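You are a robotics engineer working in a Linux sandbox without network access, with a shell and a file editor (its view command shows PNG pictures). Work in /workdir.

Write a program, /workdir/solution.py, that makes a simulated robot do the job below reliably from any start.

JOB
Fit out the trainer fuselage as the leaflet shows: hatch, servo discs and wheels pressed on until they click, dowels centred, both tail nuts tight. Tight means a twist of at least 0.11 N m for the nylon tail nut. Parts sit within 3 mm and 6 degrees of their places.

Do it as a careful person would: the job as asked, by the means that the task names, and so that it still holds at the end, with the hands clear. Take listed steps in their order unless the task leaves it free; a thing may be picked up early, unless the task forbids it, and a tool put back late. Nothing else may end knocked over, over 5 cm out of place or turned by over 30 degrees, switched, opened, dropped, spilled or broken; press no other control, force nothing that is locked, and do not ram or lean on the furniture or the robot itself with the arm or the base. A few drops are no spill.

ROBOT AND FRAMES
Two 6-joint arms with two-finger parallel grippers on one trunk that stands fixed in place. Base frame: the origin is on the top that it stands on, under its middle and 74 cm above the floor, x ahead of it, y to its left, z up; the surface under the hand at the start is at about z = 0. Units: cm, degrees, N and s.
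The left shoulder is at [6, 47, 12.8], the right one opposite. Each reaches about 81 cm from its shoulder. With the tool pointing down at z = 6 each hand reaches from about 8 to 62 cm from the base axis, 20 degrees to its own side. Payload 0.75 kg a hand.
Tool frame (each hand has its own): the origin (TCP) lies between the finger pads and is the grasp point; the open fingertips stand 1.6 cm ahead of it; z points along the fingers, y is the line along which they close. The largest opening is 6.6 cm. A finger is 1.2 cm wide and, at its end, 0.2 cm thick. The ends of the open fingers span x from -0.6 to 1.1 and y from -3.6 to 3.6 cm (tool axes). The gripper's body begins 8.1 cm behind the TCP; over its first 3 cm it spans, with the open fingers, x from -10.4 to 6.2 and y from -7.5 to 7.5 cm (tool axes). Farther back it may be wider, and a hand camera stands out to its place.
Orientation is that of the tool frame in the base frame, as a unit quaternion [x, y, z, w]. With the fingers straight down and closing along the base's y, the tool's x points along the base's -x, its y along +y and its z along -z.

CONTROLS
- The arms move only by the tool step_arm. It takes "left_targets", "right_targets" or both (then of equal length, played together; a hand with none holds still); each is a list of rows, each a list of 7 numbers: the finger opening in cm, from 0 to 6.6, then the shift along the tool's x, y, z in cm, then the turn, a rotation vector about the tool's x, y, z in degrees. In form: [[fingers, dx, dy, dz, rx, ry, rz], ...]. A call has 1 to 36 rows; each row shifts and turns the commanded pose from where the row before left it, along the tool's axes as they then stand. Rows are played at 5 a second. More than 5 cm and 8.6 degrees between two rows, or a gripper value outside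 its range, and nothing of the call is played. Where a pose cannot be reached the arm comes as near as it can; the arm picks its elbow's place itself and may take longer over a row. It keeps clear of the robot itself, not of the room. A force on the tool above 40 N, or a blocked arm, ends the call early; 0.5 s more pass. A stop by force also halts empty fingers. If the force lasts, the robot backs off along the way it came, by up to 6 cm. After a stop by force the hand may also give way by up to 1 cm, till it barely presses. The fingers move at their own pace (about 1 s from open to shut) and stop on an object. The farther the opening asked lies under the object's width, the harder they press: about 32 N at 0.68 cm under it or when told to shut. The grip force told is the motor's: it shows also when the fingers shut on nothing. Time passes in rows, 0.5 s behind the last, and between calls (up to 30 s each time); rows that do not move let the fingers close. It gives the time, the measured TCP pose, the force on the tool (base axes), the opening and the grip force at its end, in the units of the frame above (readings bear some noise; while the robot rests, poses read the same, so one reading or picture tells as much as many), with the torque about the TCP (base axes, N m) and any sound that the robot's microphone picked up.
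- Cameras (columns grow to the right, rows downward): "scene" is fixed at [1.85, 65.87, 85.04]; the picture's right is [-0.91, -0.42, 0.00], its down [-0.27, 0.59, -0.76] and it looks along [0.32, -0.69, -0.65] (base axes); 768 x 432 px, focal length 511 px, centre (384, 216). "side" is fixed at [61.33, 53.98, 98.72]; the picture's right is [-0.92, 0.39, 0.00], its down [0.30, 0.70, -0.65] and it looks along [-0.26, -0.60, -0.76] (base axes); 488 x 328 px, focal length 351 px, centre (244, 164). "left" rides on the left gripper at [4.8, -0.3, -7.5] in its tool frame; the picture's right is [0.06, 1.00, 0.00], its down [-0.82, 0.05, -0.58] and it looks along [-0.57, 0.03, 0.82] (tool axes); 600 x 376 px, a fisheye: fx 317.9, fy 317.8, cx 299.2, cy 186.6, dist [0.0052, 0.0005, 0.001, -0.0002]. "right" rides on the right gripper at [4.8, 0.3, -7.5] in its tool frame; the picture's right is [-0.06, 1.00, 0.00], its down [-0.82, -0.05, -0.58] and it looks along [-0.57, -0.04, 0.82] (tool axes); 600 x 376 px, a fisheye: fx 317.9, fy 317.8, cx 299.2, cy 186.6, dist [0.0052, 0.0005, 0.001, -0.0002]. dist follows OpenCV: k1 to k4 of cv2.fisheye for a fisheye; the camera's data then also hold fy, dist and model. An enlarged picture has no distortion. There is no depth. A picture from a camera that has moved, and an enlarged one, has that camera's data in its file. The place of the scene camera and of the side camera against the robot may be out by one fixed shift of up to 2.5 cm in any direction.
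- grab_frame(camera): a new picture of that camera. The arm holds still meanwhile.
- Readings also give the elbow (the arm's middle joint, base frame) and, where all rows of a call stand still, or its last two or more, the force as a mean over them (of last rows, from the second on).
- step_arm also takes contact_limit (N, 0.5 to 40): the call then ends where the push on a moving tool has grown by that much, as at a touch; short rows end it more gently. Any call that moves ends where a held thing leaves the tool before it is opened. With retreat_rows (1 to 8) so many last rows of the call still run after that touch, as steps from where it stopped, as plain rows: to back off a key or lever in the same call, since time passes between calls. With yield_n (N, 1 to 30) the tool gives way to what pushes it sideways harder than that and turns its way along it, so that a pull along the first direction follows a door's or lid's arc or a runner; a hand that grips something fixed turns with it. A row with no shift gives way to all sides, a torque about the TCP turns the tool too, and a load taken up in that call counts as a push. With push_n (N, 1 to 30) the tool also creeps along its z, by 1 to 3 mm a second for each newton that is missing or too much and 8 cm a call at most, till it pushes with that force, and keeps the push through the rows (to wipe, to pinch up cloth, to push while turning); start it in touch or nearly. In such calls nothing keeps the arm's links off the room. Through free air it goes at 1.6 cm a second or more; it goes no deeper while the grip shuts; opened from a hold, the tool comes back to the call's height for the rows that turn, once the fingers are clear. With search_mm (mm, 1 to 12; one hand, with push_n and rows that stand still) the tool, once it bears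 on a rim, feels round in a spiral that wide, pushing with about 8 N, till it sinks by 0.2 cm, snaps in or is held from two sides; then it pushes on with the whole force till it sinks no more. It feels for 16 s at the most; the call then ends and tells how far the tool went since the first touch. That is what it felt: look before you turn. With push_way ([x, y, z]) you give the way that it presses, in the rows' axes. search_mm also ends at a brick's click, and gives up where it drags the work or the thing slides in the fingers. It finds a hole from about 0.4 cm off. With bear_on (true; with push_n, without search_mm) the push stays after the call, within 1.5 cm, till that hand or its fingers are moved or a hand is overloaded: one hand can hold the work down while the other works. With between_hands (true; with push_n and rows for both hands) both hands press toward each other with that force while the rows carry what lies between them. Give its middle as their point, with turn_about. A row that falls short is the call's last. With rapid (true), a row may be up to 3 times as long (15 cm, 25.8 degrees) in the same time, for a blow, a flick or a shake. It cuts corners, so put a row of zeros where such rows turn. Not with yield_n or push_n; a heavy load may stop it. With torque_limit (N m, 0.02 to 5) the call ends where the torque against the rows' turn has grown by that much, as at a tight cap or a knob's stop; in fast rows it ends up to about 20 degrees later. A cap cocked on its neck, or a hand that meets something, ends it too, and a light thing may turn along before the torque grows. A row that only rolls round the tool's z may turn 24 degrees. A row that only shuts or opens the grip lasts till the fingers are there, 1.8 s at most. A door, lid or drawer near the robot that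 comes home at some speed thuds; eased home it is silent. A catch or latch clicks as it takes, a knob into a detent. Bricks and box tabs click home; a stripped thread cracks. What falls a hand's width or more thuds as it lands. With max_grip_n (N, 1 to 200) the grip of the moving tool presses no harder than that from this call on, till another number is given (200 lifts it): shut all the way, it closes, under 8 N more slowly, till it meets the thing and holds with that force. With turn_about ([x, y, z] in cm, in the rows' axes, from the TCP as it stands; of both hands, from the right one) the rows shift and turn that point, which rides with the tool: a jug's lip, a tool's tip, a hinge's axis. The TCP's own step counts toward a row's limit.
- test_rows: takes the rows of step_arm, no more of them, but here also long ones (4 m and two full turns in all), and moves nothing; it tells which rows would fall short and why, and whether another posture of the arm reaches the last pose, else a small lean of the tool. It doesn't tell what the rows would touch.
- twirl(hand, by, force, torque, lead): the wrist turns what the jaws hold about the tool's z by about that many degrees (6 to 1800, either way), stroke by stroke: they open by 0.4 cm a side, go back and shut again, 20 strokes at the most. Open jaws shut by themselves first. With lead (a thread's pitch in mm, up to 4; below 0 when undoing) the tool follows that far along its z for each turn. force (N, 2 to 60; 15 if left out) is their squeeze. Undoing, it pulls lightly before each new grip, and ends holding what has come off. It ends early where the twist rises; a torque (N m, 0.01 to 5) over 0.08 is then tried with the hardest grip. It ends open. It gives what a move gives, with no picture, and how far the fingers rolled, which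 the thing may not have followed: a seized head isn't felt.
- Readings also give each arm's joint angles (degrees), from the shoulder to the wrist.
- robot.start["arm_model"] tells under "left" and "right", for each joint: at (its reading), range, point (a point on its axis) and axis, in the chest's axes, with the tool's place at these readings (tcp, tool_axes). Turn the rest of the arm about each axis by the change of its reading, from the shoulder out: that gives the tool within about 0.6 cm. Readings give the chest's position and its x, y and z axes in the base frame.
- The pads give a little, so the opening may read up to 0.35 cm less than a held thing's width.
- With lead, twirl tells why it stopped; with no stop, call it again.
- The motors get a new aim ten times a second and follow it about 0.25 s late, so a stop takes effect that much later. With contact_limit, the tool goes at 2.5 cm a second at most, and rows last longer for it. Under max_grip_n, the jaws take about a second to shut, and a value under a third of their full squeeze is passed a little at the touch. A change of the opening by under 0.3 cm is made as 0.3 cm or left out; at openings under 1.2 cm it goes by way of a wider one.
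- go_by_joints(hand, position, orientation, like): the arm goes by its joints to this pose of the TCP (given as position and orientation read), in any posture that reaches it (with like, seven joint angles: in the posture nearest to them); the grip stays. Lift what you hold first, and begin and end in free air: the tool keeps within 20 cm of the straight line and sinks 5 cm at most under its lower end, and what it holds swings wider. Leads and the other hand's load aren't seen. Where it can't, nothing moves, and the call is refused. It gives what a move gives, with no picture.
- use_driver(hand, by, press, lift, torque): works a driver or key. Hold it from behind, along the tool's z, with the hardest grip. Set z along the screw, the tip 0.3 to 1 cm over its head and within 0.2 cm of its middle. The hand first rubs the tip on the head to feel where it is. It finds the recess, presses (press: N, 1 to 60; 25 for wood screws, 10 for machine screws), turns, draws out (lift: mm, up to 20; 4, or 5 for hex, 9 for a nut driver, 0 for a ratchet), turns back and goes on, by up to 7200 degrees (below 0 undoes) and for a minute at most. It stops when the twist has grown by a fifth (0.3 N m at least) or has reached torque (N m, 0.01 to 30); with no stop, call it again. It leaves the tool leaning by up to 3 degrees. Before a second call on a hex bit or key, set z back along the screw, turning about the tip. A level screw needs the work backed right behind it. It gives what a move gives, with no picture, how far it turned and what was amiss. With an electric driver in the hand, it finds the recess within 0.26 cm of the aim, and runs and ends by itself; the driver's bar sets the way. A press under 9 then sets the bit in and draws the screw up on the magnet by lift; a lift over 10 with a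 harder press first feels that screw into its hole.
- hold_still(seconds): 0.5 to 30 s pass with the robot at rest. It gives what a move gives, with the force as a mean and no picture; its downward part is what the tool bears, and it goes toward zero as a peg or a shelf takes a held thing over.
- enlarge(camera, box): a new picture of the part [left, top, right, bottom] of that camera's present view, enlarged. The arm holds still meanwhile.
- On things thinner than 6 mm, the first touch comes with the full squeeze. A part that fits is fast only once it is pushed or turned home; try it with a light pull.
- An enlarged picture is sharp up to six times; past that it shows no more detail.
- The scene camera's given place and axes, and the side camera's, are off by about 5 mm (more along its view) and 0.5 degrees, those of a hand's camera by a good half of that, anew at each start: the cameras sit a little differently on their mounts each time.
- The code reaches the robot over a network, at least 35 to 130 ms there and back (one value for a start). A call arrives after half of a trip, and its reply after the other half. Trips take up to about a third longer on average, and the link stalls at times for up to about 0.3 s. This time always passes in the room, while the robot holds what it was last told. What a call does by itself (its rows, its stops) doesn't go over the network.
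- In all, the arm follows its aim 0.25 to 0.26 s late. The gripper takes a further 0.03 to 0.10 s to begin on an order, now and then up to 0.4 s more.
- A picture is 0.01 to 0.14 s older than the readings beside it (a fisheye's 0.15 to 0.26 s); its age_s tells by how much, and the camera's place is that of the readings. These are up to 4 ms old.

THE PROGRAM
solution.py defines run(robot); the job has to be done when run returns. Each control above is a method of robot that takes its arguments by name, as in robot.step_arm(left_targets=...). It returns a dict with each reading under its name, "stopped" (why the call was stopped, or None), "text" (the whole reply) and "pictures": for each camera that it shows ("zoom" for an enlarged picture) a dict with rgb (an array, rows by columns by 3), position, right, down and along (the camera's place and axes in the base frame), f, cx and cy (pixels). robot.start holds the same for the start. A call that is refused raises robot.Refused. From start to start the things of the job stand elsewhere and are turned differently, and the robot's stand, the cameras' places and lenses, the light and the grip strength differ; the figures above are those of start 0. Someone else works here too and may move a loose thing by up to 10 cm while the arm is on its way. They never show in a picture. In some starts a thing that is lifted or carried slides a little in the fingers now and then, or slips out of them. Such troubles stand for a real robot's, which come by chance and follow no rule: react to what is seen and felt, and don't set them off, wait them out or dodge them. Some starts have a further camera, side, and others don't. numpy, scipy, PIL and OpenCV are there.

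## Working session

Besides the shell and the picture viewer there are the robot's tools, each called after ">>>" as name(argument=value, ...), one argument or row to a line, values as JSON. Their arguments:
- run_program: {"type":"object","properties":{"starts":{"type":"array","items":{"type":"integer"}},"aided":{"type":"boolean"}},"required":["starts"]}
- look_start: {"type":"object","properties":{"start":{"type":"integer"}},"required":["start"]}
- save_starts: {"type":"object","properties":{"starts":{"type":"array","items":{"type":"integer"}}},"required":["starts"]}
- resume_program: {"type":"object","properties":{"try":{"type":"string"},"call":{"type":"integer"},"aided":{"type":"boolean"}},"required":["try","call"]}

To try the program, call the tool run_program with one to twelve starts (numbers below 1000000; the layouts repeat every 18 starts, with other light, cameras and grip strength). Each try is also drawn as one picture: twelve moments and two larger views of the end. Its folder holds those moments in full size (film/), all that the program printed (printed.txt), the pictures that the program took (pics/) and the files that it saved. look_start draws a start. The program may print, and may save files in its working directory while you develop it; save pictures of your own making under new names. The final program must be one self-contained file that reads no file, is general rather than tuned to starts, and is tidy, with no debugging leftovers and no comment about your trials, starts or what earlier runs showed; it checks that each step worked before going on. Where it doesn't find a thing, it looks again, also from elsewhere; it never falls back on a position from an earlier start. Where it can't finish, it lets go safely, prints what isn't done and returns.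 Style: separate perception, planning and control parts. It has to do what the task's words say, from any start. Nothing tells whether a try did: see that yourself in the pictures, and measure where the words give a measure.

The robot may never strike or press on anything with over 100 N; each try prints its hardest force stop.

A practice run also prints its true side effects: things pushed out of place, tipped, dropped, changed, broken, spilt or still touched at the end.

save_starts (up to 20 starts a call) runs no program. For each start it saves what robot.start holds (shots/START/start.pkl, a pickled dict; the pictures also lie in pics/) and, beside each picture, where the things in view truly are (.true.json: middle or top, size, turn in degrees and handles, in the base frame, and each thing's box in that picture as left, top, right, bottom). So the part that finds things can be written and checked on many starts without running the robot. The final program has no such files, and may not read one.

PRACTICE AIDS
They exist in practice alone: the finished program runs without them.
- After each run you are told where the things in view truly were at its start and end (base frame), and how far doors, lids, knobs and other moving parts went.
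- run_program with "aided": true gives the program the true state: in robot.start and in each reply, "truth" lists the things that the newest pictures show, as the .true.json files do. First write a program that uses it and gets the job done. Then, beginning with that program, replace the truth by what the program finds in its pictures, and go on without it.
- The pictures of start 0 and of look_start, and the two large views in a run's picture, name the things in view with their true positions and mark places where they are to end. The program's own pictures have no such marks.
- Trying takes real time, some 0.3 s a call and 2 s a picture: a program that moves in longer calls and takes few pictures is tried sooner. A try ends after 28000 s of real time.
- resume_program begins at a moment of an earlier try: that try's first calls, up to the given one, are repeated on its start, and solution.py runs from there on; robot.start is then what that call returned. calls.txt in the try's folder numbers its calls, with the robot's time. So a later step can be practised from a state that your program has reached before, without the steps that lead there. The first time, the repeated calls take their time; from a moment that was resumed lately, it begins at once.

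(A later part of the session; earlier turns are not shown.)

>>> run_program(
  starts=[19,31,32,33,34,35,36,37,38,39,40,41],
)

```text
start 19: the program ran to its end; ended at 1436 s after 810 calls; force stops 0; side effects: none; picture: runs/034_start19/film.png
truly, at the start (base frame, cm): fuel tank middle [25.5, 26.7, 1.9], turned -122.0 degrees; receiver pack middle [18.5, -21.0, 1.4], turned -85.0 degrees; radio receiver middle [25.7, -14.0, 0.9], turned -60.0 degrees; tray servo middle [17.4, -25.6, 2.1], turned -89.0 degrees; tray servo middle [17.3, -31.3, 2.1], turned -109.0 degrees; tray servo middle [32.3, -46.6, 2.1], turned -75.0 degrees; wing dowel middle [26.5, -3.6, 1.9], turned -77.0 degrees; wing dowel middle [27.2, -6.8, 1.9], turned -77.0 degrees; tailplane middle [24.1, -63.4, 2.1], turned -84.0 degrees; tail fin middle [57.0, 17.5, 5.6], turned -86.0 degrees; tank hatch middle [22.3, 12.1, 1.1], turned -99.0 degrees; servo disc middle [23.7, -25.6, 0.5], turned -88.0 degrees; servo disc middle [28.6, -30.9, 0.5], turned -103.0 degrees; servo disc middle [28.3, -36.7, 0.5], turned -122.0 degrees; nylon tail nut middle [20.4, -42.1, 0.6], turned -71.0 degrees; nylon tail nut middle [18.0, -53.1, 0.6], turned -68.0 degrees
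truly, at the end (base frame, cm): fuel tank middle [38.9, 1.4, 10.1], turned -90.0 degrees; receiver pack middle [39.0, -8.5, 11.0], turned -90.0 degrees; radio receiver middle [39.0, -13.5, 11.5], turned -90.0 degrees; tray servo middle [39.0, -18.0, 10.9], turned -90.0 degrees; tray servo middle [39.0, -22.4, 10.9], turned -90.0 degrees; tray servo middle [39.1, -26.8, 10.9], turned -90.0 degrees; wing dowel middle [38.9, -30.1, 12.0], turned -90.0 degrees; wing dowel middle [39.1, -5.9, 12.0], turned -90.0 degrees; tailplane middle [39.0, -47.6, 13.6], turned -90.0 degrees; tail fin middle [38.9, -48.0, 19.5], turned -89.0 degrees; tank hatch middle [39.0, 1.3, 13.7], turned -90.0 degrees; servo disc middle [38.0, -18.0, 13.1], turned -73.0 degrees; servo disc middle [38.0, -22.4, 13.1], turned -77.0 degrees; servo disc middle [38.1, -26.8, 13.1], turned -92.0 degrees; nylon tail nut middle [35.7, -47.8, 14.8], turned -21.0 degrees; nylon tail nut middle [42.3, -47.8, 14.8], turned -31.0 degrees
tank TROUBLE it is not where it was at [19.27 13.41  1.71] from [19.27 13.41  1.71]
tank NOT SEATED
front dowel NOT SEATED
rear dowel NOT SEATED
dragged to [-70.85  15.36   1.73] 12.89 due [-70.28  15.09   1.75] 13.01
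dragged to [-69.92  15.9    1.68] 19.48 due [-69.93  15.59   1.71] 19.94
left tail nut strokes done, seen 0.88 [ 0.09 -0.03  0.13]
right tail nut strokes done, seen 0.93 [-0.01 -0.02 -0.3 ]
Done: all parts are fitted and both tail nuts are tight.
real 2494 cpu 150

start 31: the program ran to its end; ended at 1469 s after 782 calls; force stops 0; side effects: none; picture: runs/034_start31/film.png
truly, at the start (base frame, cm): fuel tank middle [28.9, 31.2, 1.9], turned -95.0 degrees; receiver pack middle [20.7, -8.5, 1.4], turned -95.0 degrees; radio receiver middle [28.3, -7.8, 0.9], turned -73.0 degrees; tray servo middle [22.7, -14.8, 2.1], turned -85.0 degrees; tray servo middle [17.2, -24.2, 2.1], turned -90.0 degrees; tray servo middle [14.2, -17.3, 2.1], turned -93.0 degrees; wing dowel middle [26.7, 5.4, 1.9], turned -110.0 degrees; wing dowel middle [25.6, 2.4, 1.9], turned -110.0 degrees; tailplane middle [41.3, -49.9, 2.1], turned -122.0 degrees; tail fin middle [55.0, 29.5, 5.6], turned -86.0 degrees; tank hatch middle [12.7, 7.8, 1.1], turned -103.0 degrees; servo disc middle [29.9, -16.5, 0.5], turned -80.0 degrees; servo disc middle [26.1, -23.1, 0.5], turned -64.0 degrees; servo disc middle [28.9, -30.7, 0.5], turned -83.0 degrees; nylon tail nut middle [23.8, -36.2, 0.6], turned -73.0 degrees; nylon tail nut middle [15.2, -27.8, 0.6], turned -71.0 degrees
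truly, at the end (base frame, cm): fuel tank middle [39.0, 11.4, 10.1], turned -91.0 degrees; receiver pack middle [39.0, 1.5, 11.0], turned -90.0 degrees; radio receiver middle [39.0, -3.5, 11.5], turned -90.0 degrees; tray servo middle [39.0, -8.0, 10.9], turned -90.0 degrees; tray servo middle [39.0, -16.8, 10.9], turned -89.0 degrees; tray servo middle [39.0, -12.4, 10.9], turned -90.0 degrees; wing dowel middle [39.1, -20.1, 12.0], turned -90.0 degrees; wing dowel middle [39.2, 4.1, 12.0], turned -90.0 degrees; tailplane middle [39.1, -37.5, 13.6], turned -90.0 degrees; tail fin middle [38.9, -38.0, 19.5], turned -89.0 degrees; tank hatch middle [39.0, 11.3, 13.7], turned -90.0 degrees; servo disc middle [38.0, -16.8, 13.1], turned -80.0 degrees; servo disc middle [38.0, -8.0, 13.1], turned -65.0 degrees; servo disc middle [38.0, -12.4, 13.1], turned -82.0 degrees; nylon tail nut middle [42.3, -37.8, 14.8], turned 125.0 degrees; nylon tail nut middle [35.7, -37.8, 14.8], turned 86.0 degrees
rear dowel NOT SEATED
rear dowel NOT SEATED
dragged to [-67.    -2.94   1.83] -12.14 due [-68.48  -1.73   1.82] -24.5
left tail nut strokes done, seen 0.87 [ 0.05 -0.    0.17]
right tail nut strokes done, seen 0.92 [ 0.08 -0.02 -0.17]
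Done: all parts are fitted and both tail nuts are tight.
real 2577 cpu 145

start 32: the program ran to its end; ended at 221 s after 114 calls; force stops 0; side effects: none; picture: runs/034_start32/film.png
truly, at the start (base frame, cm): fuel tank middle [36.5, 34.2, 1.9], turned -117.0 degrees; receiver pack middle [23.9, -8.7, 1.4], turned -74.0 degrees; radio receiver middle [32.0, -7.2, 0.9], turned -115.0 degrees; tray servo middle [22.9, -17.7, 2.1], turned -87.0 degrees; tray servo middle [33.1, -32.2, 2.1], turned -101.0 degrees; tray servo middle [23.2, -24.7, 2.1], turned -50.0 degrees; wing dowel middle [31.7, 3.0, 1.9], turned -77.0 degrees; wing dowel middle [32.4, -0.2, 1.9], turned -77.0 degrees; tailplane middle [45.2, -51.7, 2.1], turned -105.0 degrees; tail fin middle [55.9, 25.9, 5.6], turned -83.0 degrees; tank hatch middle [14.0, 7.6, 1.1], turned -97.0 degrees; servo disc middle [32.9, -15.0, 0.5], turned -74.0 degrees; servo disc middle [32.3, -22.0, 0.5], turned -74.0 degrees; servo disc middle [34.1, -27.4, 0.5], turned -91.0 degrees; nylon tail nut middle [32.7, -41.9, 0.6], turned -62.0 degrees; nylon tail nut middle [18.4, -33.0, 0.6], turned -62.0 degrees
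truly, at the end (base frame, cm): fuel tank middle [44.1, 11.3, 10.1], turned -90.0 degrees; receiver pack middle [44.0, 1.5, 11.0], turned -90.0 degrees; radio receiver middle [32.0, -7.2, 0.9], turned -115.0 degrees; tray servo middle [22.9, -17.7, 2.1], turned -87.0 degrees; tray servo middle [33.1, -32.2, 2.1], turned -101.0 degrees; tray servo middle [23.2, -24.7, 2.1], turned -50.0 degrees; wing dowel middle [31.7, 3.0, 1.9], turned -77.0 degrees; wing dowel middle [32.4, -0.2, 1.9], turned -77.0 degrees; tailplane middle [45.2, -51.7, 2.1], turned -105.0 degrees; tail fin middle [55.9, 25.9, 5.6], turned -83.0 degrees; tank hatch middle [44.0, 11.3, 13.7], turned -90.0 degrees; servo disc middle [32.9, -15.0, 0.5], turned -74.0 degrees; servo disc middle [32.3, -22.0, 0.5], turned -74.0 degrees; servo disc middle [34.1, -27.4, 0.5], turned -91.0 degrees; nylon tail nut middle [32.7, -41.9, 0.6], turned -62.0 degrees; nylon tail nut middle [18.4, -33.0, 0.6], turned -62.0 degrees
battery pack NOT SEATED
Stopped at the battery pack: no grip reaches both the part and its place. Not done: battery pack, receiver, servo 1, servo 2, servo 3, servo disc 1, servo disc 2, servo disc 3, front dowel, rear dowel, tailplane, fin, left tail nut, right tail nut, right wheel, left wheel.
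real 457 cpu 70

start 33: the program ran to its end; ended at 738 s after 550 calls; force stops 2, the hardest at 40 N; side effects: none; picture: runs/034_start33/film.png
truly, at the start (base frame, cm): fuel tank middle [30.1, 28.6, 1.9], turned -99.0 degrees; receiver pack middle [21.4, -13.8, 1.4], turned -76.0 degrees; radio receiver middle [32.5, -11.8, 0.9], turned -65.0 degrees; tray servo middle [22.1, -18.9, 2.1], turned -85.0 degrees; tray servo middle [19.4, -24.8, 2.1], turned -81.0 degrees; tray servo middle [35.4, -38.1, 2.1], turned -113.0 degrees; wing dowel middle [30.5, 2.4, 1.9], turned -111.0 degrees; wing dowel middle [29.4, -0.5, 1.9], turned -111.0 degrees; tailplane middle [46.6, -52.1, 2.1], turned -60.0 degrees; tail fin middle [61.0, 23.8, 5.6], turned -84.0 degrees; tank hatch middle [24.9, 14.0, 1.1], turned -83.0 degrees; servo disc middle [31.8, -20.8, 0.5], turned -103.0 degrees; servo disc middle [32.6, -27.1, 0.5], turned -97.0 degrees; servo disc middle [25.7, -32.2, 0.5], turned -86.0 degrees; nylon tail nut middle [28.6, -36.6, 0.6], turned -80.0 degrees; nylon tail nut middle [25.4, -42.0, 0.6], turned -93.0 degrees
truly, at the end (base frame, cm): fuel tank middle [44.0, 6.3, 10.1], turned -90.0 degrees; receiver pack middle [44.0, -3.5, 11.0], turned -90.0 degrees; radio receiver middle [44.0, -8.5, 11.5], turned -90.0 degrees; tray servo middle [44.0, -13.0, 10.9], turned -90.0 degrees; tray servo middle [44.0, -17.4, 10.9], turned -90.0 degrees; tray servo middle [44.0, -21.8, 10.9], turned -90.0 degrees; wing dowel middle [41.7, -1.0, 12.0], turned -96.0 degrees; wing dowel middle [52.0, -1.5, 10.9], turned -68.0 degrees; tailplane middle [46.6, -52.1, 2.1], turned -60.0 degrees; tail fin middle [61.0, 23.8, 5.6],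 turned -84.0 degrees; tank hatch middle [44.0, 6.3, 13.7], turned -90.0 degrees; servo disc middle [43.0, -13.0, 13.1], turned -86.0 degrees; servo disc middle [43.0, -17.4, 13.1], turned -66.0 degrees; servo disc middle [43.0, -21.8, 13.1], turned 3.0 degrees; nylon tail nut middle [28.6, -36.6, 0.6], turned -80.0 degrees; nylon tail nut middle [25.4, -42.0, 0.6], turned -93.0 degrees
front dowel TROUBLE it is not where it was put at [-13.4   -0.12  12.1 ] from [-13.2   14.72   1.89]
front dowel NOT SEATED
front dowel TROUBLE it does not find the far hole at [-10.02  13.42   1.91] from [-10.02  13.42   1.91]
front dowel NOT SEATED
Stopped at the front dowel: no grip reaches both the part and its place. Not done: front dowel, rear dowel, tailplane, fin, left tail nut, right tail nut, right wheel, left wheel.
real 1385 cpu 105

start 34: the program ran to its end; ended at 25 s after 12 calls; force stops 0; side effects: none; picture: runs/034_start34/film.png
truly, at the start (base frame, cm): fuel tank middle [30.4, 32.7, 1.9], turned -99.0 degrees; receiver pack middle [16.0, -9.1, 1.4], turned -81.0 degrees; radio receiver middle [27.9, -11.2, 0.9], turned -88.0 degrees; tray servo middle [21.6, -15.5, 2.1], turned -91.0 degrees; tray servo middle [13.1, -18.1, 2.1], turned -72.0 degrees; tray servo middle [17.8, -25.4, 2.1], turned -86.0 degrees; wing dowel middle [21.5, 3.3, 1.9], turned -120.0 degrees; wing dowel middle [19.9, 0.6, 1.9], turned -120.0 degrees; tailplane middle [46.0, -47.1, 2.1], turned -79.0 degrees; tail fin middle [47.7, 30.5, 5.6], turned -69.0 degrees; tank hatch middle [23.6, 16.2, 1.1], turned -86.0 degrees; servo disc middle [28.7, -6.9, 0.5], turned -90.0 degrees; servo disc middle [23.4, -19.8, 0.5], turned -102.0 degrees; servo disc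 middle [26.9, -27.4, 0.5], turned -103.0 degrees; nylon tail nut middle [28.5, -37.2, 0.6], turned -69.0 degrees; nylon tail nut middle [23.1, -37.3, 0.6], turned -125.0 degrees
truly, at the end (base frame, cm): fuel tank middle [30.4, 32.7, 1.9], turned -99.0 degrees; receiver pack middle [16.0, -9.1, 1.4], turned -81.0 degrees; radio receiver middle [27.9, -11.2, 0.9], turned -88.0 degrees; tray servo middle [21.6, -15.5, 2.1], turned -91.0 degrees; tray servo middle [13.1, -18.1, 2.1], turned -72.0 degrees; tray servo middle [17.8, -25.4, 2.1], turned -86.0 degrees; wing dowel middle [21.5, 3.3, 1.9], turned -120.0 degrees; wing dowel middle [19.9, 0.6, 1.9], turned -120.0 degrees; tailplane middle [46.0, -47.1, 2.1], turned -79.0 degrees; tail fin middle [47.7, 30.5, 5.6], turned -69.0 degrees; tank hatch middle [23.6, 16.2, 1.1], turned -86.0 degrees; servo disc middle [28.7, -6.9, 0.5], turned -90.0 degrees; servo disc middle [23.4, -19.8, 0.5], turned -102.0 degrees; servo disc middle [26.9, -27.4, 0.5], turned -103.0 degrees; nylon tail nut middle [28.5, -37.2, 0.6], turned -69.0 degrees; nylon tail nut middle [23.1, -37.3, 0.6], turned -125.0 degrees
Stopped at the tank: the fuselage was not found. Not done: tank, hatch, battery pack, receiver, servo 1, servo 2, servo 3, servo disc 1, servo disc 2, servo disc 3, front dowel, rear dowel, tailplane, fin, left tail nut, right tail nut, right wheel, left wheel.
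real 54 cpu 6

start 35: the program ran to its end; ended at 782 s after 554 calls; force stops 0; side effects: none; picture: runs/034_start35/film.png
truly, at the start (base frame, cm): fuel tank middle [35.6, 25.6, 1.9], turned -85.0 degrees; receiver pack middle [24.8, -15.0, 1.4], turned -83.0 degrees; radio receiver middle [33.8, -9.1, 0.9], turned -91.0 degrees; tray servo middle [23.5, -21.4, 2.1], turned -90.0 degrees; tray servo middle [26.2, -26.1, 2.1], turned -67.0 degrees; tray servo middle [15.4, -23.9, 2.1], turned -75.0 degrees; wing dowel middle [26.5, -0.7, 1.9], turned -96.0 degrees; wing dowel middle [26.1, -3.8, 1.9], turned -96.0 degrees; tailplane middle [46.4, -51.3, 2.1], turned -111.0 degrees; tail fin middle [57.8, 21.6, 5.6], turned -69.0 degrees; tank hatch middle [22.6, 12.3, 1.1], turned -89.0 degrees; servo disc middle [34.8, -19.8, 0.5], turned -92.0 degrees; servo disc middle [34.2, -25.3, 0.5], turned -114.0 degrees; servo disc middle [24.3, -31.1, 0.5], turned -106.0 degrees; nylon tail nut middle [30.2, -46.5, 0.6], turned -70.0 degrees; nylon tail nut middle [24.6, -37.9, 0.6], turned -91.0 degrees
truly, at the end (base frame, cm): fuel tank middle [43.9, 6.4, 10.1], turned -90.0 degrees; receiver pack middle [44.0, -3.5, 11.0], turned -90.0 degrees; radio receiver middle [44.0, -8.5, 11.5], turned -90.0 degrees; tray servo middle [44.0, -13.0, 10.9], turned -90.0 degrees; tray servo middle [44.0, -17.4, 10.9], turned -90.0 degrees; tray servo middle [44.0, -21.8, 10.9], turned -90.0 degrees; wing dowel middle [44.4, -0.9, 12.0], turned -90.0 degrees; wing dowel middle [54.8, -1.5, 0.8], turned 81.0 degrees; tailplane middle [46.4, -51.3, 2.1], turned -111.0 degrees; tail fin middle [57.8, 21.6, 5.6], turned -69.0 degrees; tank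 hatch middle [44.0, 6.3, 13.7], turned -90.0 degrees; servo disc middle [43.0, -21.8, 13.1], turned -78.0 degrees; servo disc middle [43.0, -17.4, 13.1], turned -114.0 degrees; servo disc middle [43.0, -13.0, 13.1], turned -20.0 degrees; nylon tail nut middle [30.2, -46.5, 0.6], turned -70.0 degrees; nylon tail nut middle [24.6, -37.9, 0.6], turned -91.0 degrees
tank TROUBLE it is not where it was at [13.12  8.37  1.81] from [13.12  8.37  1.81]
tank NOT SEATED
front dowel TROUBLE it is not where it was put at [-13.4    0.04  12.1 ] from [-16.35  17.88   1.86]
front dowel NOT SEATED
front dowel TROUBLE it does not find the far hole at [-13.31  17.45   1.97] from [-13.31  17.45   1.97]
front dowel NOT SEATED
front dowel TROUBLE it is not where it was put at [-13.4   -0.05  12.1 ] from [-13.26  17.31   1.9 ]
front dowel NOT SEATED
Stopped at the front dowel: no grip reaches both the part and its place. Not done: front dowel, rear dowel, tailplane, fin, left tail nut, right tail nut, right wheel, left wheel.
real 1435 cpu 115

start 36: the program ran to its end; ended at 1457 s after 761 calls; force stops 0; side effects: none; picture: runs/034_start36/film.png
truly, at the start (base frame, cm): fuel tank middle [38.7, 19.0, 1.9], turned -83.0 degrees; receiver pack middle [27.3, -24.6, 1.4], turned -107.0 degrees; radio receiver middle [31.6, -19.0, 0.9], turned -101.0 degrees; tray servo middle [21.3, -30.7, 2.1], turned -113.0 degrees; tray servo middle [24.6, -38.7, 2.1], turned -91.0 degrees; tray servo middle [32.5, -47.5, 2.1], turned -87.0 degrees; wing dowel middle [29.9, -6.2, 1.9], turned -95.0 degrees; wing dowel middle [29.6, -9.4, 1.9], turned -95.0 degrees; tailplane middle [25.3, -65.3, 2.1], turned -100.0 degrees; tail fin middle [61.1, 17.4, 5.6], turned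 -122.0 degrees; tank hatch middle [30.8, 5.4, 1.1], turned -84.0 degrees; servo disc middle [29.3, -33.5, 0.5], turned -83.0 degrees; servo disc middle [34.6, -33.6, 0.5], turned -89.0 degrees; servo disc middle [30.9, -39.3, 0.5], turned -101.0 degrees; nylon tail nut middle [33.5, -54.9, 0.6], turned -64.0 degrees; nylon tail nut middle [19.2, -47.1, 0.6], turned -58.0 degrees
truly, at the end (base frame, cm): fuel tank middle [43.9, -3.6, 10.1], turned -90.0 degrees; receiver pack middle [44.0, -13.5, 11.0], turned -90.0 degrees; radio receiver middle [44.0, -18.5, 11.5], turned -90.0 degrees; tray servo middle [44.0, -23.0, 10.9], turned -90.0 degrees; tray servo middle [44.0, -27.4, 10.9], turned -90.0 degrees; tray servo middle [44.0, -31.8, 10.9], turned -90.0 degrees; wing dowel middle [44.1, -10.9, 12.0], turned -90.0 degrees; wing dowel middle [44.1, -35.1, 12.0], turned -90.0 degrees; tailplane middle [44.1, -52.6, 13.6], turned -90.0 degrees; tail fin middle [43.9, -53.0, 19.5], turned -90.0 degrees; tank hatch middle [44.0, -3.8, 13.7], turned -90.0 degrees; servo disc middle [43.0, -27.4, 13.1], turned 126.0 degrees; servo disc middle [43.0, -31.8, 13.1], turned 121.0 degrees; servo disc middle [43.0, -23.0, 13.1], turned 111.0 degrees; nylon tail nut middle [40.7, -52.8, 14.8], turned 81.0 degrees; nylon tail nut middle [47.3, -52.8, 14.8], turned -49.0 degrees
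rear dowel NOT SEATED
left tail nut strokes done, seen 0.86 [ 0.11 -0.04  0.11]
right tail nut strokes done, seen 0.97 [ 0.05 -0.08 -0.24]
Done: all parts are fitted and both tail nuts are tight.
real 2717 cpu 156

start 37: the program ran to its end; ended at 1404 s after 751 calls; force stops 0; side effects: none; picture: runs/034_start37/film.png
truly, at the start (base frame, cm): fuel tank middle [25.5, 26.7, 1.9], turned -122.0 degrees; receiver pack middle [18.5, -21.0, 1.4], turned -85.0 degrees; radio receiver middle [25.7, -14.0, 0.9], turned -60.0 degrees; tray servo middle [17.4, -25.6, 2.1], turned -89.0 degrees; tray servo middle [17.3, -31.3, 2.1], turned -109.0 degrees; tray servo middle [32.3, -46.6, 2.1], turned -75.0 degrees; wing dowel middle [26.5, -3.6, 1.9], turned -77.0 degrees; wing dowel middle [27.2, -6.8, 1.9], turned -77.0 degrees; tailplane middle [24.1, -63.4, 2.1], turned -84.0 degrees; tail fin middle [57.0, 17.5, 5.6], turned -86.0 degrees; tank hatch middle [22.3, 12.1, 1.1], turned -99.0 degrees; servo disc middle [23.7, -25.6, 0.5], turned -88.0 degrees; servo disc middle [28.6, -30.9, 0.5], turned -103.0 degrees; servo disc middle [28.3, -36.7, 0.5], turned -122.0 degrees; nylon tail nut middle [20.4, -42.1, 0.6], turned -71.0 degrees; nylon tail nut middle [18.0, -53.1, 0.6], turned -68.0 degrees
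truly, at the end (base frame, cm): fuel tank middle [38.9, 1.3, 10.1], turned -90.0 degrees; receiver pack middle [39.0, -8.5, 11.0], turned -90.0 degrees; radio receiver middle [39.1, -13.5, 11.5], turned -90.0 degrees; tray servo middle [39.0, -18.0, 10.9], turned -90.0 degrees; tray servo middle [39.0, -22.4, 10.9], turned -90.0 degrees; tray servo middle [39.0, -26.8, 10.9], turned -90.0 degrees; wing dowel middle [38.9, -30.1, 12.0], turned -90.0 degrees; wing dowel middle [39.0, -5.9, 12.0], turned -90.0 degrees; tailplane middle [38.9, -47.6, 13.6], turned -90.0 degrees; tail fin middle [39.0, -48.0, 19.5], turned -89.0 degrees; tank hatch middle [39.0, 1.3, 13.7], turned -90.0 degrees; servo disc middle [38.0, -18.0, 13.1], turned -58.0 degrees; servo disc middle [38.0, -22.4, 13.1], turned -74.0 degrees; servo disc middle [38.0, -26.8, 13.1], turned -107.0 degrees; nylon tail nut middle [35.7, -47.8, 14.8], turned 2.0 degrees; nylon tail nut middle [42.3, -47.8, 14.8], turned -37.0 degrees
tank TROUBLE it is not where it was at [19.21 13.42  1.73] from [19.21 13.42  1.73]
tank NOT SEATED
front dowel NOT SEATED
rear dowel NOT SEATED
dragged to [-70.98  15.39   1.78] 14.61 due [-70.34  15.03   1.77] 13.11
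dragged to [-69.71  15.96   1.75] 20.42 due [-70.03  15.67   1.75] 21.61
left tail nut strokes done, seen 0.88 [ 0.06 -0.06  0.07]
right tail nut strokes done, seen 0.93 [-0.04 -0.03 -0.24]
Done: all parts are fitted and both tail nuts are tight.
real 2478 cpu 149

start 38: the program ran to its end; ended at 1469 s after 797 calls; force stops 0; side effects: none; picture: runs/034_start38/film.png
truly, at the start (base frame, cm): fuel tank middle [33.4, 33.2, 1.9], turned -94.0 degrees; receiver pack middle [21.8, -8.0, 1.4], turned -72.0 degrees; radio receiver middle [29.2, -11.6, 0.9], turned -88.0 degrees; tray servo middle [21.1, -15.1, 2.1], turned -91.0 degrees; tray servo middle [26.7, -32.4, 2.1], turned -85.0 degrees; tray servo middle [21.8, -19.6, 2.1], turned -68.0 degrees; wing dowel middle [24.8, 5.2, 1.9], turned -111.0 degrees; wing dowel middle [23.6, 2.2, 1.9], turned -111.0 degrees; tailplane middle [33.6, -52.2, 2.1], turned -93.0 degrees; tail fin middle [49.5, 24.4, 5.6], turned -80.0 degrees; tank hatch middle [19.3, 16.2, 1.1], turned -106.0 degrees; servo disc middle [30.0, -16.5, 0.5], turned -72.0 degrees; servo disc middle [29.3, -20.9, 0.5], turned -91.0 degrees; servo disc middle [33.7, -31.0, 0.5], turned -97.0 degrees; nylon tail nut middle [15.6, -21.7, 0.6], turned -109.0 degrees; nylon tail nut middle [12.3, -26.0, 0.6], turned -55.0 degrees
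truly, at the end (base frame, cm): fuel tank middle [39.0, 11.3, 10.1], turned -90.0 degrees; receiver pack middle [39.0, 1.5, 11.0], turned -90.0 degrees; radio receiver middle [39.0, -3.5, 11.5], turned -90.0 degrees; tray servo middle [39.0, -12.4, 10.9], turned -90.0 degrees; tray servo middle [39.0, -16.8, 10.9], turned -90.0 degrees; tray servo middle [39.0, -8.0, 10.9], turned -90.0 degrees; wing dowel middle [39.0, 4.1, 12.0], turned -90.0 degrees; wing dowel middle [38.9, -20.1, 12.7], turned -88.0 degrees; tailplane middle [39.0, -37.7, 13.6], turned -90.0 degrees; tail fin middle [39.0, -37.9, 19.5], turned -90.0 degrees; tank hatch middle [39.0, 11.3, 13.7], turned -90.0 degrees; servo disc middle [38.0, -12.5, 13.1], turned -57.0 degrees; servo disc middle [38.0, -8.0, 13.1], turned -91.0 degrees; servo disc middle [38.0, -16.8, 13.1], turned -80.0 degrees; nylon tail nut middle [35.7, -37.8, 14.8], turned 52.0 degrees; nylon tail nut middle [42.3, -37.8, 14.8], turned -103.0 degrees
dragged to [-70.26   4.94   1.83] -16.35 due [-69.02   5.39   1.83] -11.09
left tail nut strokes done, seen 0.87 [ 0.08 -0.05  0.06]
right tail nut strokes done, seen 0.9 [ 0.06 -0.03 -0.24]
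left wheel TROUBLE out of reach at [18.91 23.59  3.01] from [18.91 23.59  3.01]
left wheel NOT SEATED
Done: all parts are fitted and both tail nuts are tight.
real 2441 cpu 153

start 39: the program ran to its end; ended at 1406 s after 738 calls; force stops 0; side effects: none; picture: runs/034_start39/film.png
truly, at the start (base frame, cm): fuel tank middle [21.5, 33.7, 1.9], turned -82.0 degrees; receiver pack middle [22.3, -8.5, 1.4], turned -89.0 degrees; radio receiver middle [29.1, -11.8, 0.9], turned -85.0 degrees; tray servo middle [15.3, -11.1, 2.1], turned -92.0 degrees; tray servo middle [19.1, -23.2, 2.1], turned -103.0 degrees; tray servo middle [21.7, -18.5, 2.1], turned -90.0 degrees; wing dowel middle [22.6, 2.3, 1.9], turned -86.0 degrees; wing dowel middle [22.9, -0.9, 1.9], turned -86.0 degrees; tailplane middle [46.7, -48.4, 2.1], turned -86.0 degrees; tail fin middle [38.2, 37.1, 5.6], turned -56.0 degrees; tank hatch middle [27.6, 16.2, 1.1], turned -91.0 degrees; servo disc middle [21.9, -13.0, 0.5], turned -96.0 degrees; servo disc middle [28.9, -17.7, 0.5], turned -86.0 degrees; servo disc middle [28.6, -29.7, 0.5], turned -107.0 degrees; nylon tail nut middle [8.7, -23.3, 0.6], turned -93.0 degrees; nylon tail nut middle [14.5, -37.9, 0.6], turned -118.0 degrees
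truly, at the end (base frame, cm): fuel tank middle [39.0, 11.3, 10.1], turned -90.0 degrees; receiver pack middle [39.0, 1.5, 11.0], turned -89.0 degrees; radio receiver middle [39.0, -3.5, 11.5], turned -90.0 degrees; tray servo middle [39.0, -12.4, 10.9], turned -90.0 degrees; tray servo middle [39.0, -16.8, 10.9], turned -90.0 degrees; tray servo middle [39.0, -8.0, 10.9], turned -90.0 degrees; wing dowel middle [39.1, 4.1, 12.0], turned -90.0 degrees; wing dowel middle [38.9, -20.1, 12.0], turned -90.0 degrees; tailplane middle [39.0, -37.6, 13.6], turned -90.0 degrees; tail fin middle [39.0, -38.0, 19.5], turned -89.0 degrees; tank hatch middle [39.0, 11.3, 13.7], turned -90.0 degrees; servo disc middle [38.0, -12.4, 13.1], turned 68.0 degrees; servo disc middle [38.0, -16.8, 13.1], turned -89.0 degrees; servo disc middle [38.0, -8.0, 13.1], turned -91.0 degrees; nylon tail nut middle [35.7, -37.8, 14.8], turned 11.0 degrees; nylon tail nut middle [42.3, -37.8, 14.8], turned 129.0 degrees
front dowel NOT SEATED
rear dowel NOT SEATED
left tail nut strokes done, seen 0.88 [ 0.09 -0.02  0.11]
right tail nut strokes done, seen 0.94 [ 0.01 -0.04 -0.19]
Done: all parts are fitted and both tail nuts are tight.
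real 2370 cpu 130

start 40: the program ran to its end; ended at 1521 s after 830 calls; force stops 0; side effects: none; picture: runs/034_start40/film.png
truly, at the start (base frame, cm): fuel tank middle [36.5, 19.7, 1.9], turned -116.0 degrees; receiver pack middle [26.5, -25.9, 1.4], turned -78.0 degrees; radio receiver middle [33.8, -26.2, 0.9], turned -117.0 degrees; tray servo middle [20.4, -30.7, 2.1], turned -92.0 degrees; tray servo middle [24.5, -38.1, 2.1], turned -82.0 degrees; tray servo middle [25.4, -44.4, 2.1], turned -77.0 degrees; wing dowel middle [32.8, -11.0, 1.9], turned -94.0 degrees; wing dowel middle [32.5, -14.2, 1.9], turned -94.0 degrees; tailplane middle [26.7, -62.8, 2.1], turned -97.0 degrees; tail fin middle [61.1, 8.6, 5.6], turned -111.0 degrees; tank hatch middle [19.9, -6.6, 1.1], turned -95.0 degrees; servo disc middle [34.3, -32.0, 0.5], turned -74.0 degrees; servo disc middle [28.3, -30.8, 0.5], turned -93.0 degrees; servo disc middle [34.3, -42.5, 0.5], turned -113.0 degrees; nylon tail nut middle [33.9, -51.9, 0.6], turned -122.0 degrees; nylon tail nut middle [25.7, -54.9, 0.6], turned -96.0 degrees
truly, at the end (base frame, cm): fuel tank middle [44.0, -3.6, 10.1], turned -90.0 degrees; receiver pack middle [44.0, -13.5, 11.0], turned -90.0 degrees; radio receiver middle [44.0, -18.5, 11.5], turned -90.0 degrees; tray servo middle [44.0, -22.9, 10.9], turned -90.0 degrees; tray servo middle [44.0, -27.4, 10.9], turned -90.0 degrees; tray servo middle [44.0, -31.8, 10.9], turned -90.0 degrees; wing dowel middle [44.1, -10.9, 12.0], turned -90.0 degrees; wing dowel middle [44.0, -35.1, 12.0], turned -90.0 degrees; tailplane middle [44.1, -52.6, 13.6], turned -90.0 degrees; tail fin middle [43.9, -53.0, 19.5], turned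 -90.0 degrees; tank hatch middle [44.0, -3.7, 13.7], turned -90.0 degrees; servo disc middle [43.0, -31.8, 13.1], turned 135.0 degrees; servo disc middle [43.0, -22.9, 13.1], turned -63.0 degrees; servo disc middle [43.0, -27.4, 13.1], turned 98.0 degrees; nylon tail nut middle [47.3, -52.8, 14.8], turned -51.0 degrees; nylon tail nut middle [40.7, -52.8, 14.8], turned -82.0 degrees
rear dowel NOT SEATED
rear dowel NOT SEATED
rear dowel NOT SEATED
left tail nut TROUBLE it is not where it was at [-4.15 13.85  0.41] from [-4.15 13.85  0.41]
left tail nut NOT SEATED
left tail nut strokes done, seen 0.88 [ 0.09 -0.04  0.11]
right tail nut strokes done, seen 0.89 [ 0.02 -0.02 -0.25]
Done: all parts are fitted and both tail nuts are tight.
real 2661 cpu 167

start 41: the program ran to its end; ended at 1421 s after 807 calls; force stops 0; side effects: none; picture: runs/034_start41/film.png
truly, at the start (base frame, cm): fuel tank middle [33.4, 28.2, 1.9], turned -104.0 degrees; receiver pack middle [23.6, -14.4, 1.4], turned -74.0 degrees; radio receiver middle [32.0, -6.6, 0.9], turned -90.0 degrees; tray servo middle [26.2, -22.4, 2.1], turned -62.0 degrees; tray servo middle [25.2, -28.9, 2.1], turned -89.0 degrees; tray servo middle [34.9, -39.5, 2.1], turned -116.0 degrees; wing dowel middle [32.4, 0.5, 1.9], turned -90.0 degrees; wing dowel middle [32.5, -2.7, 1.9], turned -90.0 degrees; tailplane middle [28.6, -52.2, 2.1], turned -88.0 degrees; tail fin middle [57.8, 25.6, 5.6], turned -93.0 degrees; tank hatch middle [31.0, 12.9, 1.1], turned -103.0 degrees; servo disc middle [32.7, -19.7, 0.5], turned -78.0 degrees; servo disc middle [34.8, -24.4, 0.5], turned -100.0 degrees; servo disc middle [33.1, -34.3, 0.5], turned -89.0 degrees; nylon tail nut middle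 [18.8, -34.2, 0.6], turned -85.0 degrees; nylon tail nut middle [22.9, -37.5, 0.6], turned -80.0 degrees
truly, at the end (base frame, cm): fuel tank middle [44.0, 6.3, 10.1], turned -90.0 degrees; receiver pack middle [44.0, -3.4, 11.0], turned -90.0 degrees; radio receiver middle [44.0, -8.5, 11.5], turned -90.0 degrees; tray servo middle [44.0, -17.4, 10.9], turned -90.0 degrees; tray servo middle [44.0, -13.0, 10.9], turned -90.0 degrees; tray servo middle [44.0, -21.8, 10.9], turned -90.0 degrees; wing dowel middle [43.9, -25.1, 12.0], turned -90.0 degrees; wing dowel middle [44.1, -0.9, 12.0], turned -90.0 degrees; tailplane middle [44.0, -42.5, 13.6], turned -90.0 degrees; tail fin middle [43.9, -42.9, 19.5], turned -90.0 degrees; tank hatch middle [44.0, 6.3, 13.7], turned -90.0 degrees; servo disc middle [43.0, -17.4, 13.1], turned 133.0 degrees; servo disc middle [43.0, -21.8, 13.1], turned -85.0 degrees; servo disc middle [43.0, -13.0, 13.1], turned 105.0 degrees; nylon tail nut middle [47.3, -42.8, 14.8], turned -144.0 degrees; nylon tail nut middle [40.7, -42.8, 14.8], turned -29.0 degrees
battery pack TROUBLE it is not where it was at [-26.91  20.48   1.34] from [-26.91  20.48   1.34]
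battery pack NOT SEATED
front dowel NOT SEATED
rear dowel NOT SEATED
left tail nut strokes done, seen 0.91 [ 0.01 -0.08  0.08]
right tail nut strokes done, seen 0.94 [ 0.06 -0.05 -0.1 ]
Done: all parts are fitted and both tail nuts are tight.
real 2539 cpu 134
```

```bash
cd /workdir && python dev/show.py 034_start34 | cut -c1-220; python dev/show.py 034_start34 p 0 1 2 3
```

```text
0 t2.6 send cmd [-61.11  23.39  45.02] aim [-61.11  24.46  45.5 ] err [ 0.02 -0.1   0.14 -0.05  0.11  0.01] ------ bias [0. 0. 0.] tip [-10.07  10.06  26.37]
1 t8.6 l go/travel/follow n27  tip [29.74 10.3  27.73] lag [-0.25  0.71  0.28 -0.01 -0.1   0.  ] +-+--+ F [ 2.7 -0.6  3. ] o6.59  
2 t9.5 send cmd [49.56  2.21 75.68] aim [49.56  3.04 76.18] err [-0.03 -0.01 -0.05  0.09  0.13 -0.01] ------ bias [0. 0. 0.] tip [-36.48   8.31  26.53]
3 t12.7 r go/travel/follow n10  tip [-28.21   4.55  34.88] lag [-0.24  0.77  0.48  0.06  0.33  0.29] ++---- F [-2.6 -3.8 -3.5] o6.59  
5   fit s0 fingers q0.70 n416 s1.7 d [-0.16 -0.01  0.28] [-0.3  -0.24  0.11]
6   fit s0 fuselage q0.65 n612 s3.0 d [-4.54 -0.41  0.11] [ 1.07 -0.51  0.26]
7 t17.0 r go/travel/follow n12  tip [-50.04   0.04  35.37] lag [ 0.22  1.25  0.03  0.02  0.22 -0.2 ] --++++ F [5.5 2.2 4.4] o6.59  
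9   fit s1 fingers q0.75 n415 s0.4 d [-0.    0.01  0.01] [-0.04  0.01  0.03]
10   fit s1 fuselage q0.23 n497 s3.2 d [-0.28 -0.38 -0.14] [-0.28  0.12 -0.05]
11 t19.5 r go/travel/follow n8  tip [-47.75   5.74  40.65] lag [-0.    1.2  -0.22 -0.28  0.47  0.17] +-+--+ F [4.3 1.7 6.5] o6.59  
13   fit s2 fingers q0.76 n415 s0.4 d [-0.    0.01 -0.01] [-0.06 -0.02  0.  ]
14   fit s2 fuselage q0.29 n596 s2.7 d [-0.06  0.25 -0.12] [0.23 0.35 0.01]
15 t21.9 r go/travel/follow n8  tip [-56.27   6.32  40.78] lag [ 0.29  0.92 -0.32  0.05  0.53  0.19] --++-- F [3.2 2.  5.2] o6.59  
17   fit s3 fingers q0.76 n415 s0.7 d [-0.    0.01  0.01] [-0.    0.02  0.07]
18   fit s3 fuselage q0.27 n685 s3.0 d [ 0.    0.45 -0.18] [ 0.17  0.49 -0.09]
19 >> Stopped at the tank: the fuselage was not found. Not done: tank, hatch, battery pack, receiver, servo 1, servo 2, servo 3, servo disc 1, servo disc 2, servo disc 3, front dowel, rear dowel, tailplane,
20 t25.1 r go/travel/follow n12  tip [-58.65  14.4   27.83] lag [-0.02  0.4   0.15  0.19  0.19 -0.21] --+--- F [3.  2.1 3.1] o6.59  
21 >> real 54 cpu 6
```

View /workdir/v/a.png

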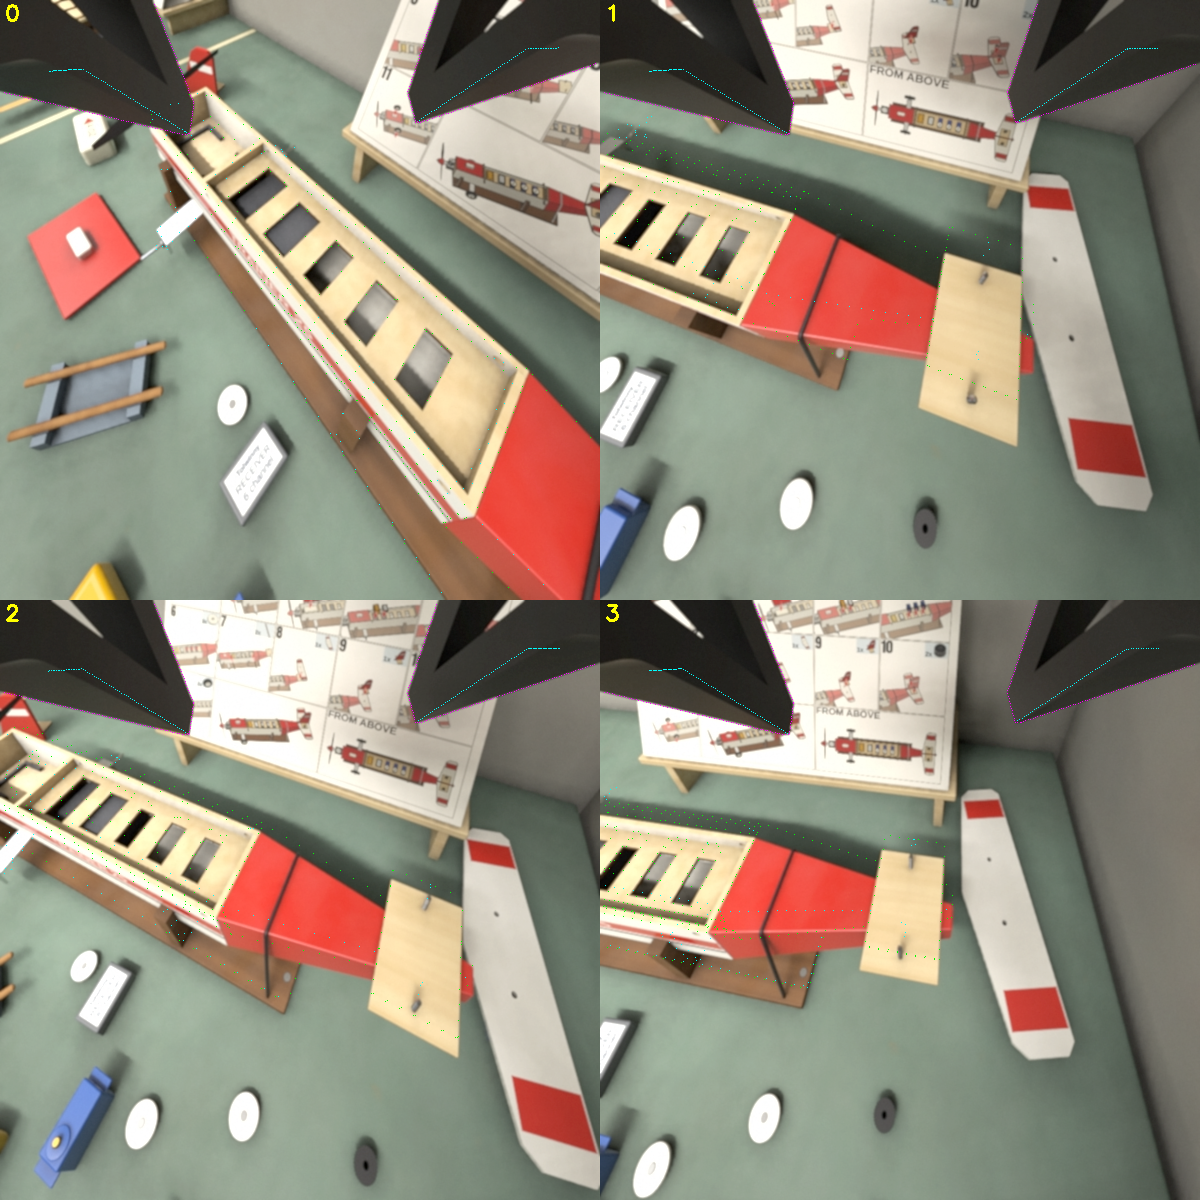

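```bash
cd /workdir && cat src/44_calibration.py; cat dev/resight.py; cat dev/common.py | head -60
```

```text
# ======================================================================================================
# PERCEPTION: where the hands truly are. From here on, poses are in the fuselage's frame.
# ======================================================================================================
SIDES = ("left", "right")


def read_pose(readings, side):
    return pose(readings[side + "_position"], Rotation.from_quat(readings[side + "_orientation"]).as_matrix())


def twist_spread(centimetres, degrees):
    return np.r_[[centimetres] * 3, [np.radians(degrees)] * 3]


class Calibration:
    """A Kalman filter over the fuselage's x, y and heading and, for each arm, its joint offsets, its camera's mount,
    its footing, and a remainder that holds only near the posture in which it was seen."""
    OFFSETS, MOUNT, FOOTING, REMAINDER = np.arange(24).reshape(4, 6)
    ARM_SPREAD = np.r_[0.8, 0.4, 0.4, 2.5, 2.5, 2.5, twist_spread(0.3, 0.3), twist_spread(0.1, 0.12), twist_spread(0.06, 0.13)]

    def __init__(self, start):
        self.arms = {side: Kinematics(start, side) for side in SIDES}
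        self.drawn_mounts = {side: inverse(read_pose(start, side)) @ Picture(start["pictures"][side]).camera for side in SIDES}
        self.first = {"left": 3, "right": 27}
        self.postures = {side: np.zeros(6) for side in SIDES}
        self.state = np.r_[42.0, 12.0, 90.0, np.zeros(48)]
        self.covariance = np.diag(np.r_[1.5, 1.5, 2, self.ARM_SPREAD, self.ARM_SPREAD] ** 2)

    @property
    def fuselage(self):
        """Its pose in the robot's base frame."""
        return shift(*self.state[:2]) @ spin("z", self.state[2])

    def move_fuselage(self, change):
        found = self.fuselage @ change
        self.state[:3] = *found[:2, 3], heading(found)

    def value(self, side, part):
        return self.state[self.first[side] + part]

    def mount(self, side):
        return twist_pose(self.value(side, self.MOUNT)) @ self.drawn_mounts[side]

    def base(self, side):
        shoulder = pose(self.arms[side].shoulder)
        return inverse(self.fuselage) @ shoulder @ twist_pose(self.value(side, self.FOOTING)) @ inverse(shoulder)

    def links(self, side, joints):
        """The true frames of the joints and, last, of the tool, at these joint readings."""
        frames = self.base(side) @ np.array(self.arms[side].frames(joints + self.value(side, self.OFFSETS)))
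        frames[-1] = frames[-1] @ twist_pose(self.value(side, self.REMAINDER))
        return frames

    def tool(self, side, joints):
        return self.links(side, joints)[-1]

    def joints(self, side, tools):
        """The joint readings at which the tool truly has these poses."""
        bare = inverse(self.base(side)) @ tools @ inverse(twist_pose(self.value(side, self.REMAINDER)))
        return self.arms[side].solve(bare) - self.value(side, self.OFFSETS)

    def arrive(self, side, joints):
        """Lets the remainder fade with the way that the arm has gone."""
        kept = np.exp(-np.linalg.norm(joints - self.postures[side]) / 60)
        slots, self.postures[side] = self.first[side] + self.REMAINDER, joints
        self.state[slots] *= kept
        self.covariance[slots] *= kept
        self.covariance[:, slots] *= kept
        self.covariance[slots, slots] += (1 - kept ** 2) * self.ARM_SPREAD[self.REMAINDER] ** 2

    def scene_effect(self, side, joints):
        """How a change of the state moves the fuselage and the table in the camera's frame."""
        arm, tool = self.arms[side], self.fuselage @ self.tool(side, joints)
        effect = np.zeros((6, len(self.state)))
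        effect[:, :3] = adjoint(pose(self.fuselage[:3, 3]))[:, [0, 1, 5]] * [1, 1, np.radians(1)]
        effect[:, self.first[side]:][:, :24] = -np.c_[
            arm.twists(joints + self.value(side, self.OFFSETS)), adjoint(tool), adjoint(pose(arm.shoulder)), adjoint(tool)]
        return adjoint(inverse(tool @ self.mount(side))) @ effect

    def finger_effect(self, side):
        effect = np.zeros((6, len(self.state)))
        effect[:, self.first[side] + self.MOUNT] = -adjoint(inverse(self.mount(side)))
        return effect

    def spread(self, effect):
        return effect @ self.covariance @ effect.T

    def learn(self, effect, guess, prior, found):
        """Takes in a fit that began from this guess and covariance."""
        gain = self.covariance @ effect.T @ np.linalg.inv(prior)
        self.state = self.state + gain @ pose_twist(found.pose @ inverse(guess))
        self.covariance = self.covariance + gain @ (found.covariance - prior) @ gain.T
        self.covariance += np.diag(np.r_[0, 0, 0, 0.01 * self.ARM_SPREAD, 0.01 * self.ARM_SPREAD] ** 2)
exec(open('/workdir/dev/state.py').read())
def resight(L,n,job):
    s=[l for l in L if l['kind']=='sight'][n]; cal=job.calibration
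    cal.state,cal.covariance=s['state'].copy(),s['covariance'].copy()
    data={**s['data'],'rgb':cv2.imdecode(s['data']['rgb'],1)}
    cal.postures[s['side']]=cal.arms[s['side']].solve(Picture(data).camera@inverse(cal.drawn_mounts[s['side']]))
    return Sight(cal,s['side'],data,s['opening'])
def job_before(L,i):
    c=[l for l in L[:i] if l['kind']=='checkpoint'][-1]
    job=job_at([c],c['name'])
    for t in job.scene.loose+job.scene.fitted: pass
    return job
import sys,glob,pickle,time,json,os
from PIL import Image
for f in sorted(glob.glob('/workdir/src/*.py')): exec(compile(open(f).read(),f,'exec'))
np.set_printoptions(precision=2,suppress=True,linewidth=220)
def draw(pic,solids,others=(),col=(255,0,255),img=None,count=900):
    img=pic.rgb.copy() if img is None else img
    o=Outline(pic,list(solids)+placed(others,np.eye(4),False),count)
    for p,k in zip(o.pixels,o.known):
        x,y=np.rint(p).astype(int); img[y,x]=col if k else (0,255,255)
    return img
def sheet(ims,out,cols=3,scale=1,rot=True):
    if os.path.exists(out): os.remove(out)
    ims=[np.ascontiguousarray(i[::-1,::-1]) if rot else i for i in ims]
    h=max(i.shape[0] for i in ims); w=max(i.shape[1] for i in ims); rows=(len(ims)+cols-1)//cols
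    M=np.zeros((rows*h,cols*w,3),np.uint8)
    for k,i in enumerate(ims): M[k//cols*h:k//cols*h+i.shape[0],k%cols*w:k%cols*w+i.shape[1]]=i
    if scale!=1: M=cv2.resize(M,None,fx=scale,fy=scale,interpolation=cv2.INTER_AREA)
    Image.fromarray(M).save(out)
class NS(dict):
    __getattr__=dict.__getitem__
def rtool(r,h): return pose(r[h+'_position'],Rotation.from_quat(r[h+'_orientation']).as_matrix())
def bundle(build,P,sig,pics,poses,widths,pose_doubt=(1,3),others=None,prior_poses=None,verbose=True):
    "poses: camera<-model for each picture (list of lists of pictures allowed)"
    P=NS(P); P0=dict(P); names=[n for n in P if sig.get(n,sig['*'])>0]; sg=np.array([sig.get(n,sig['*']) for n in names]); poses=list(poses)
    for width in widths:
        sol=build(P); base=[s.points for s in sol]; off=np.r_[0,np.cumsum([len(b) for b in base])]; B=np.vstack(base)
        D=np.array([(np.vstack([s.points for s in build(NS({**P,n:P[n]+1e-4}))])-B)/1e-4 for n in names])
        A=[];E=[];W=[]
        for k,(pl,T) in enumerate(zip(pics,poses)):
            pl=pl if isinstance(pl,list) else [pl]; Js=[];es=[];ws=[]
            for pic in pl:
                o=Outline(pic,placed(sol,T)+(placed(others[k],np.eye(4),False) if others else []),1500)
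                if len(o.points)<5: continue
                d=D[:,off[o.source[:,0]]+o.source[:,1]]*(1-o.share)[:,None]+D[:,off[o.source[:,0]]+o.source[:,2]]*o.share[:,None]
                Jp=np.einsum('nij,ij->in',d,o.gradient()@T[:3,:3]); sc=1 if width<4 else 2
                Js.append(np.c_[Jp,o.jacobian()]); es.append(Evidence(o,int(3*width/sc+3),sc)); ws.append(o.weight)
            ev=es[0]; ev.offsets,ev.scores=np.vstack([e.offsets for e in es]),np.vstack([e.scores for e in es])
            A.append(np.vstack(Js)); E.append(ev); W.append(np.concatenate(ws))
        n=len(names); N=n+6*len(pics); x=np.zeros(N)
        for it in range(6):
            H=np.zeros((N,N)); g=np.zeros(N); H[:n,:n]=np.diag(1/sg**2); g[:n]=np.array([P0[m]-P[m] for m in names])/sg**2; q=[]
            for k in range(len(pics)):
                ix=np.r_[np.arange(n),n+6*k+np.arange(6)]
                offs,mer=E[k].match(A[k]@x[ix],np.full(len(A[k]),width)); w=W[k]*mer/(width**2+1)
                H[np.ix_(ix,ix)]+=A[k].T@(A[k]*w[:,None]); g[ix]+=A[k].T@(w*offs)
                if prior_poses:
                    I=np.linalg.inv(prior_poses[k][1]); H[np.ix_(ix[n:],ix[n:])]+=I; g[ix[n:]]+=I@pose_twist(prior_poses[k][0]@inverse(poses[k]))
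                else: H[ix[n:],ix[n:]]+=1/np.diag(doubt(*pose_doubt))
                q.append(mer@W[k]/W[k].sum())
            x=np.linalg.solve(H,g)
        for m,d in zip(names,x): P[m]+=d
        poses=[twist_pose(x[n+6*k:n+6*k+6])@T for k,T in enumerate(poses)]
    sd=np.sqrt(np.diag(np.linalg.inv(H)))
    if verbose:
        print('quality',np.array(q)); print(', '.join(f'{m}={P[m]:.3f}'+(f'(±{s:.2f})' if s>0.02 else '') for m,s in zip(names,sd)))
    return P,poses
def survey(n):
    f=glob.glob(f'/workdir/runs/01[34]_start{n}/log.pkl')
    return pickle.load(open(f[0],'rb')) if f else None
def startof(n): return pickle.load(open(f'/workdir/shots/{n}/start.pkl','rb'))
```

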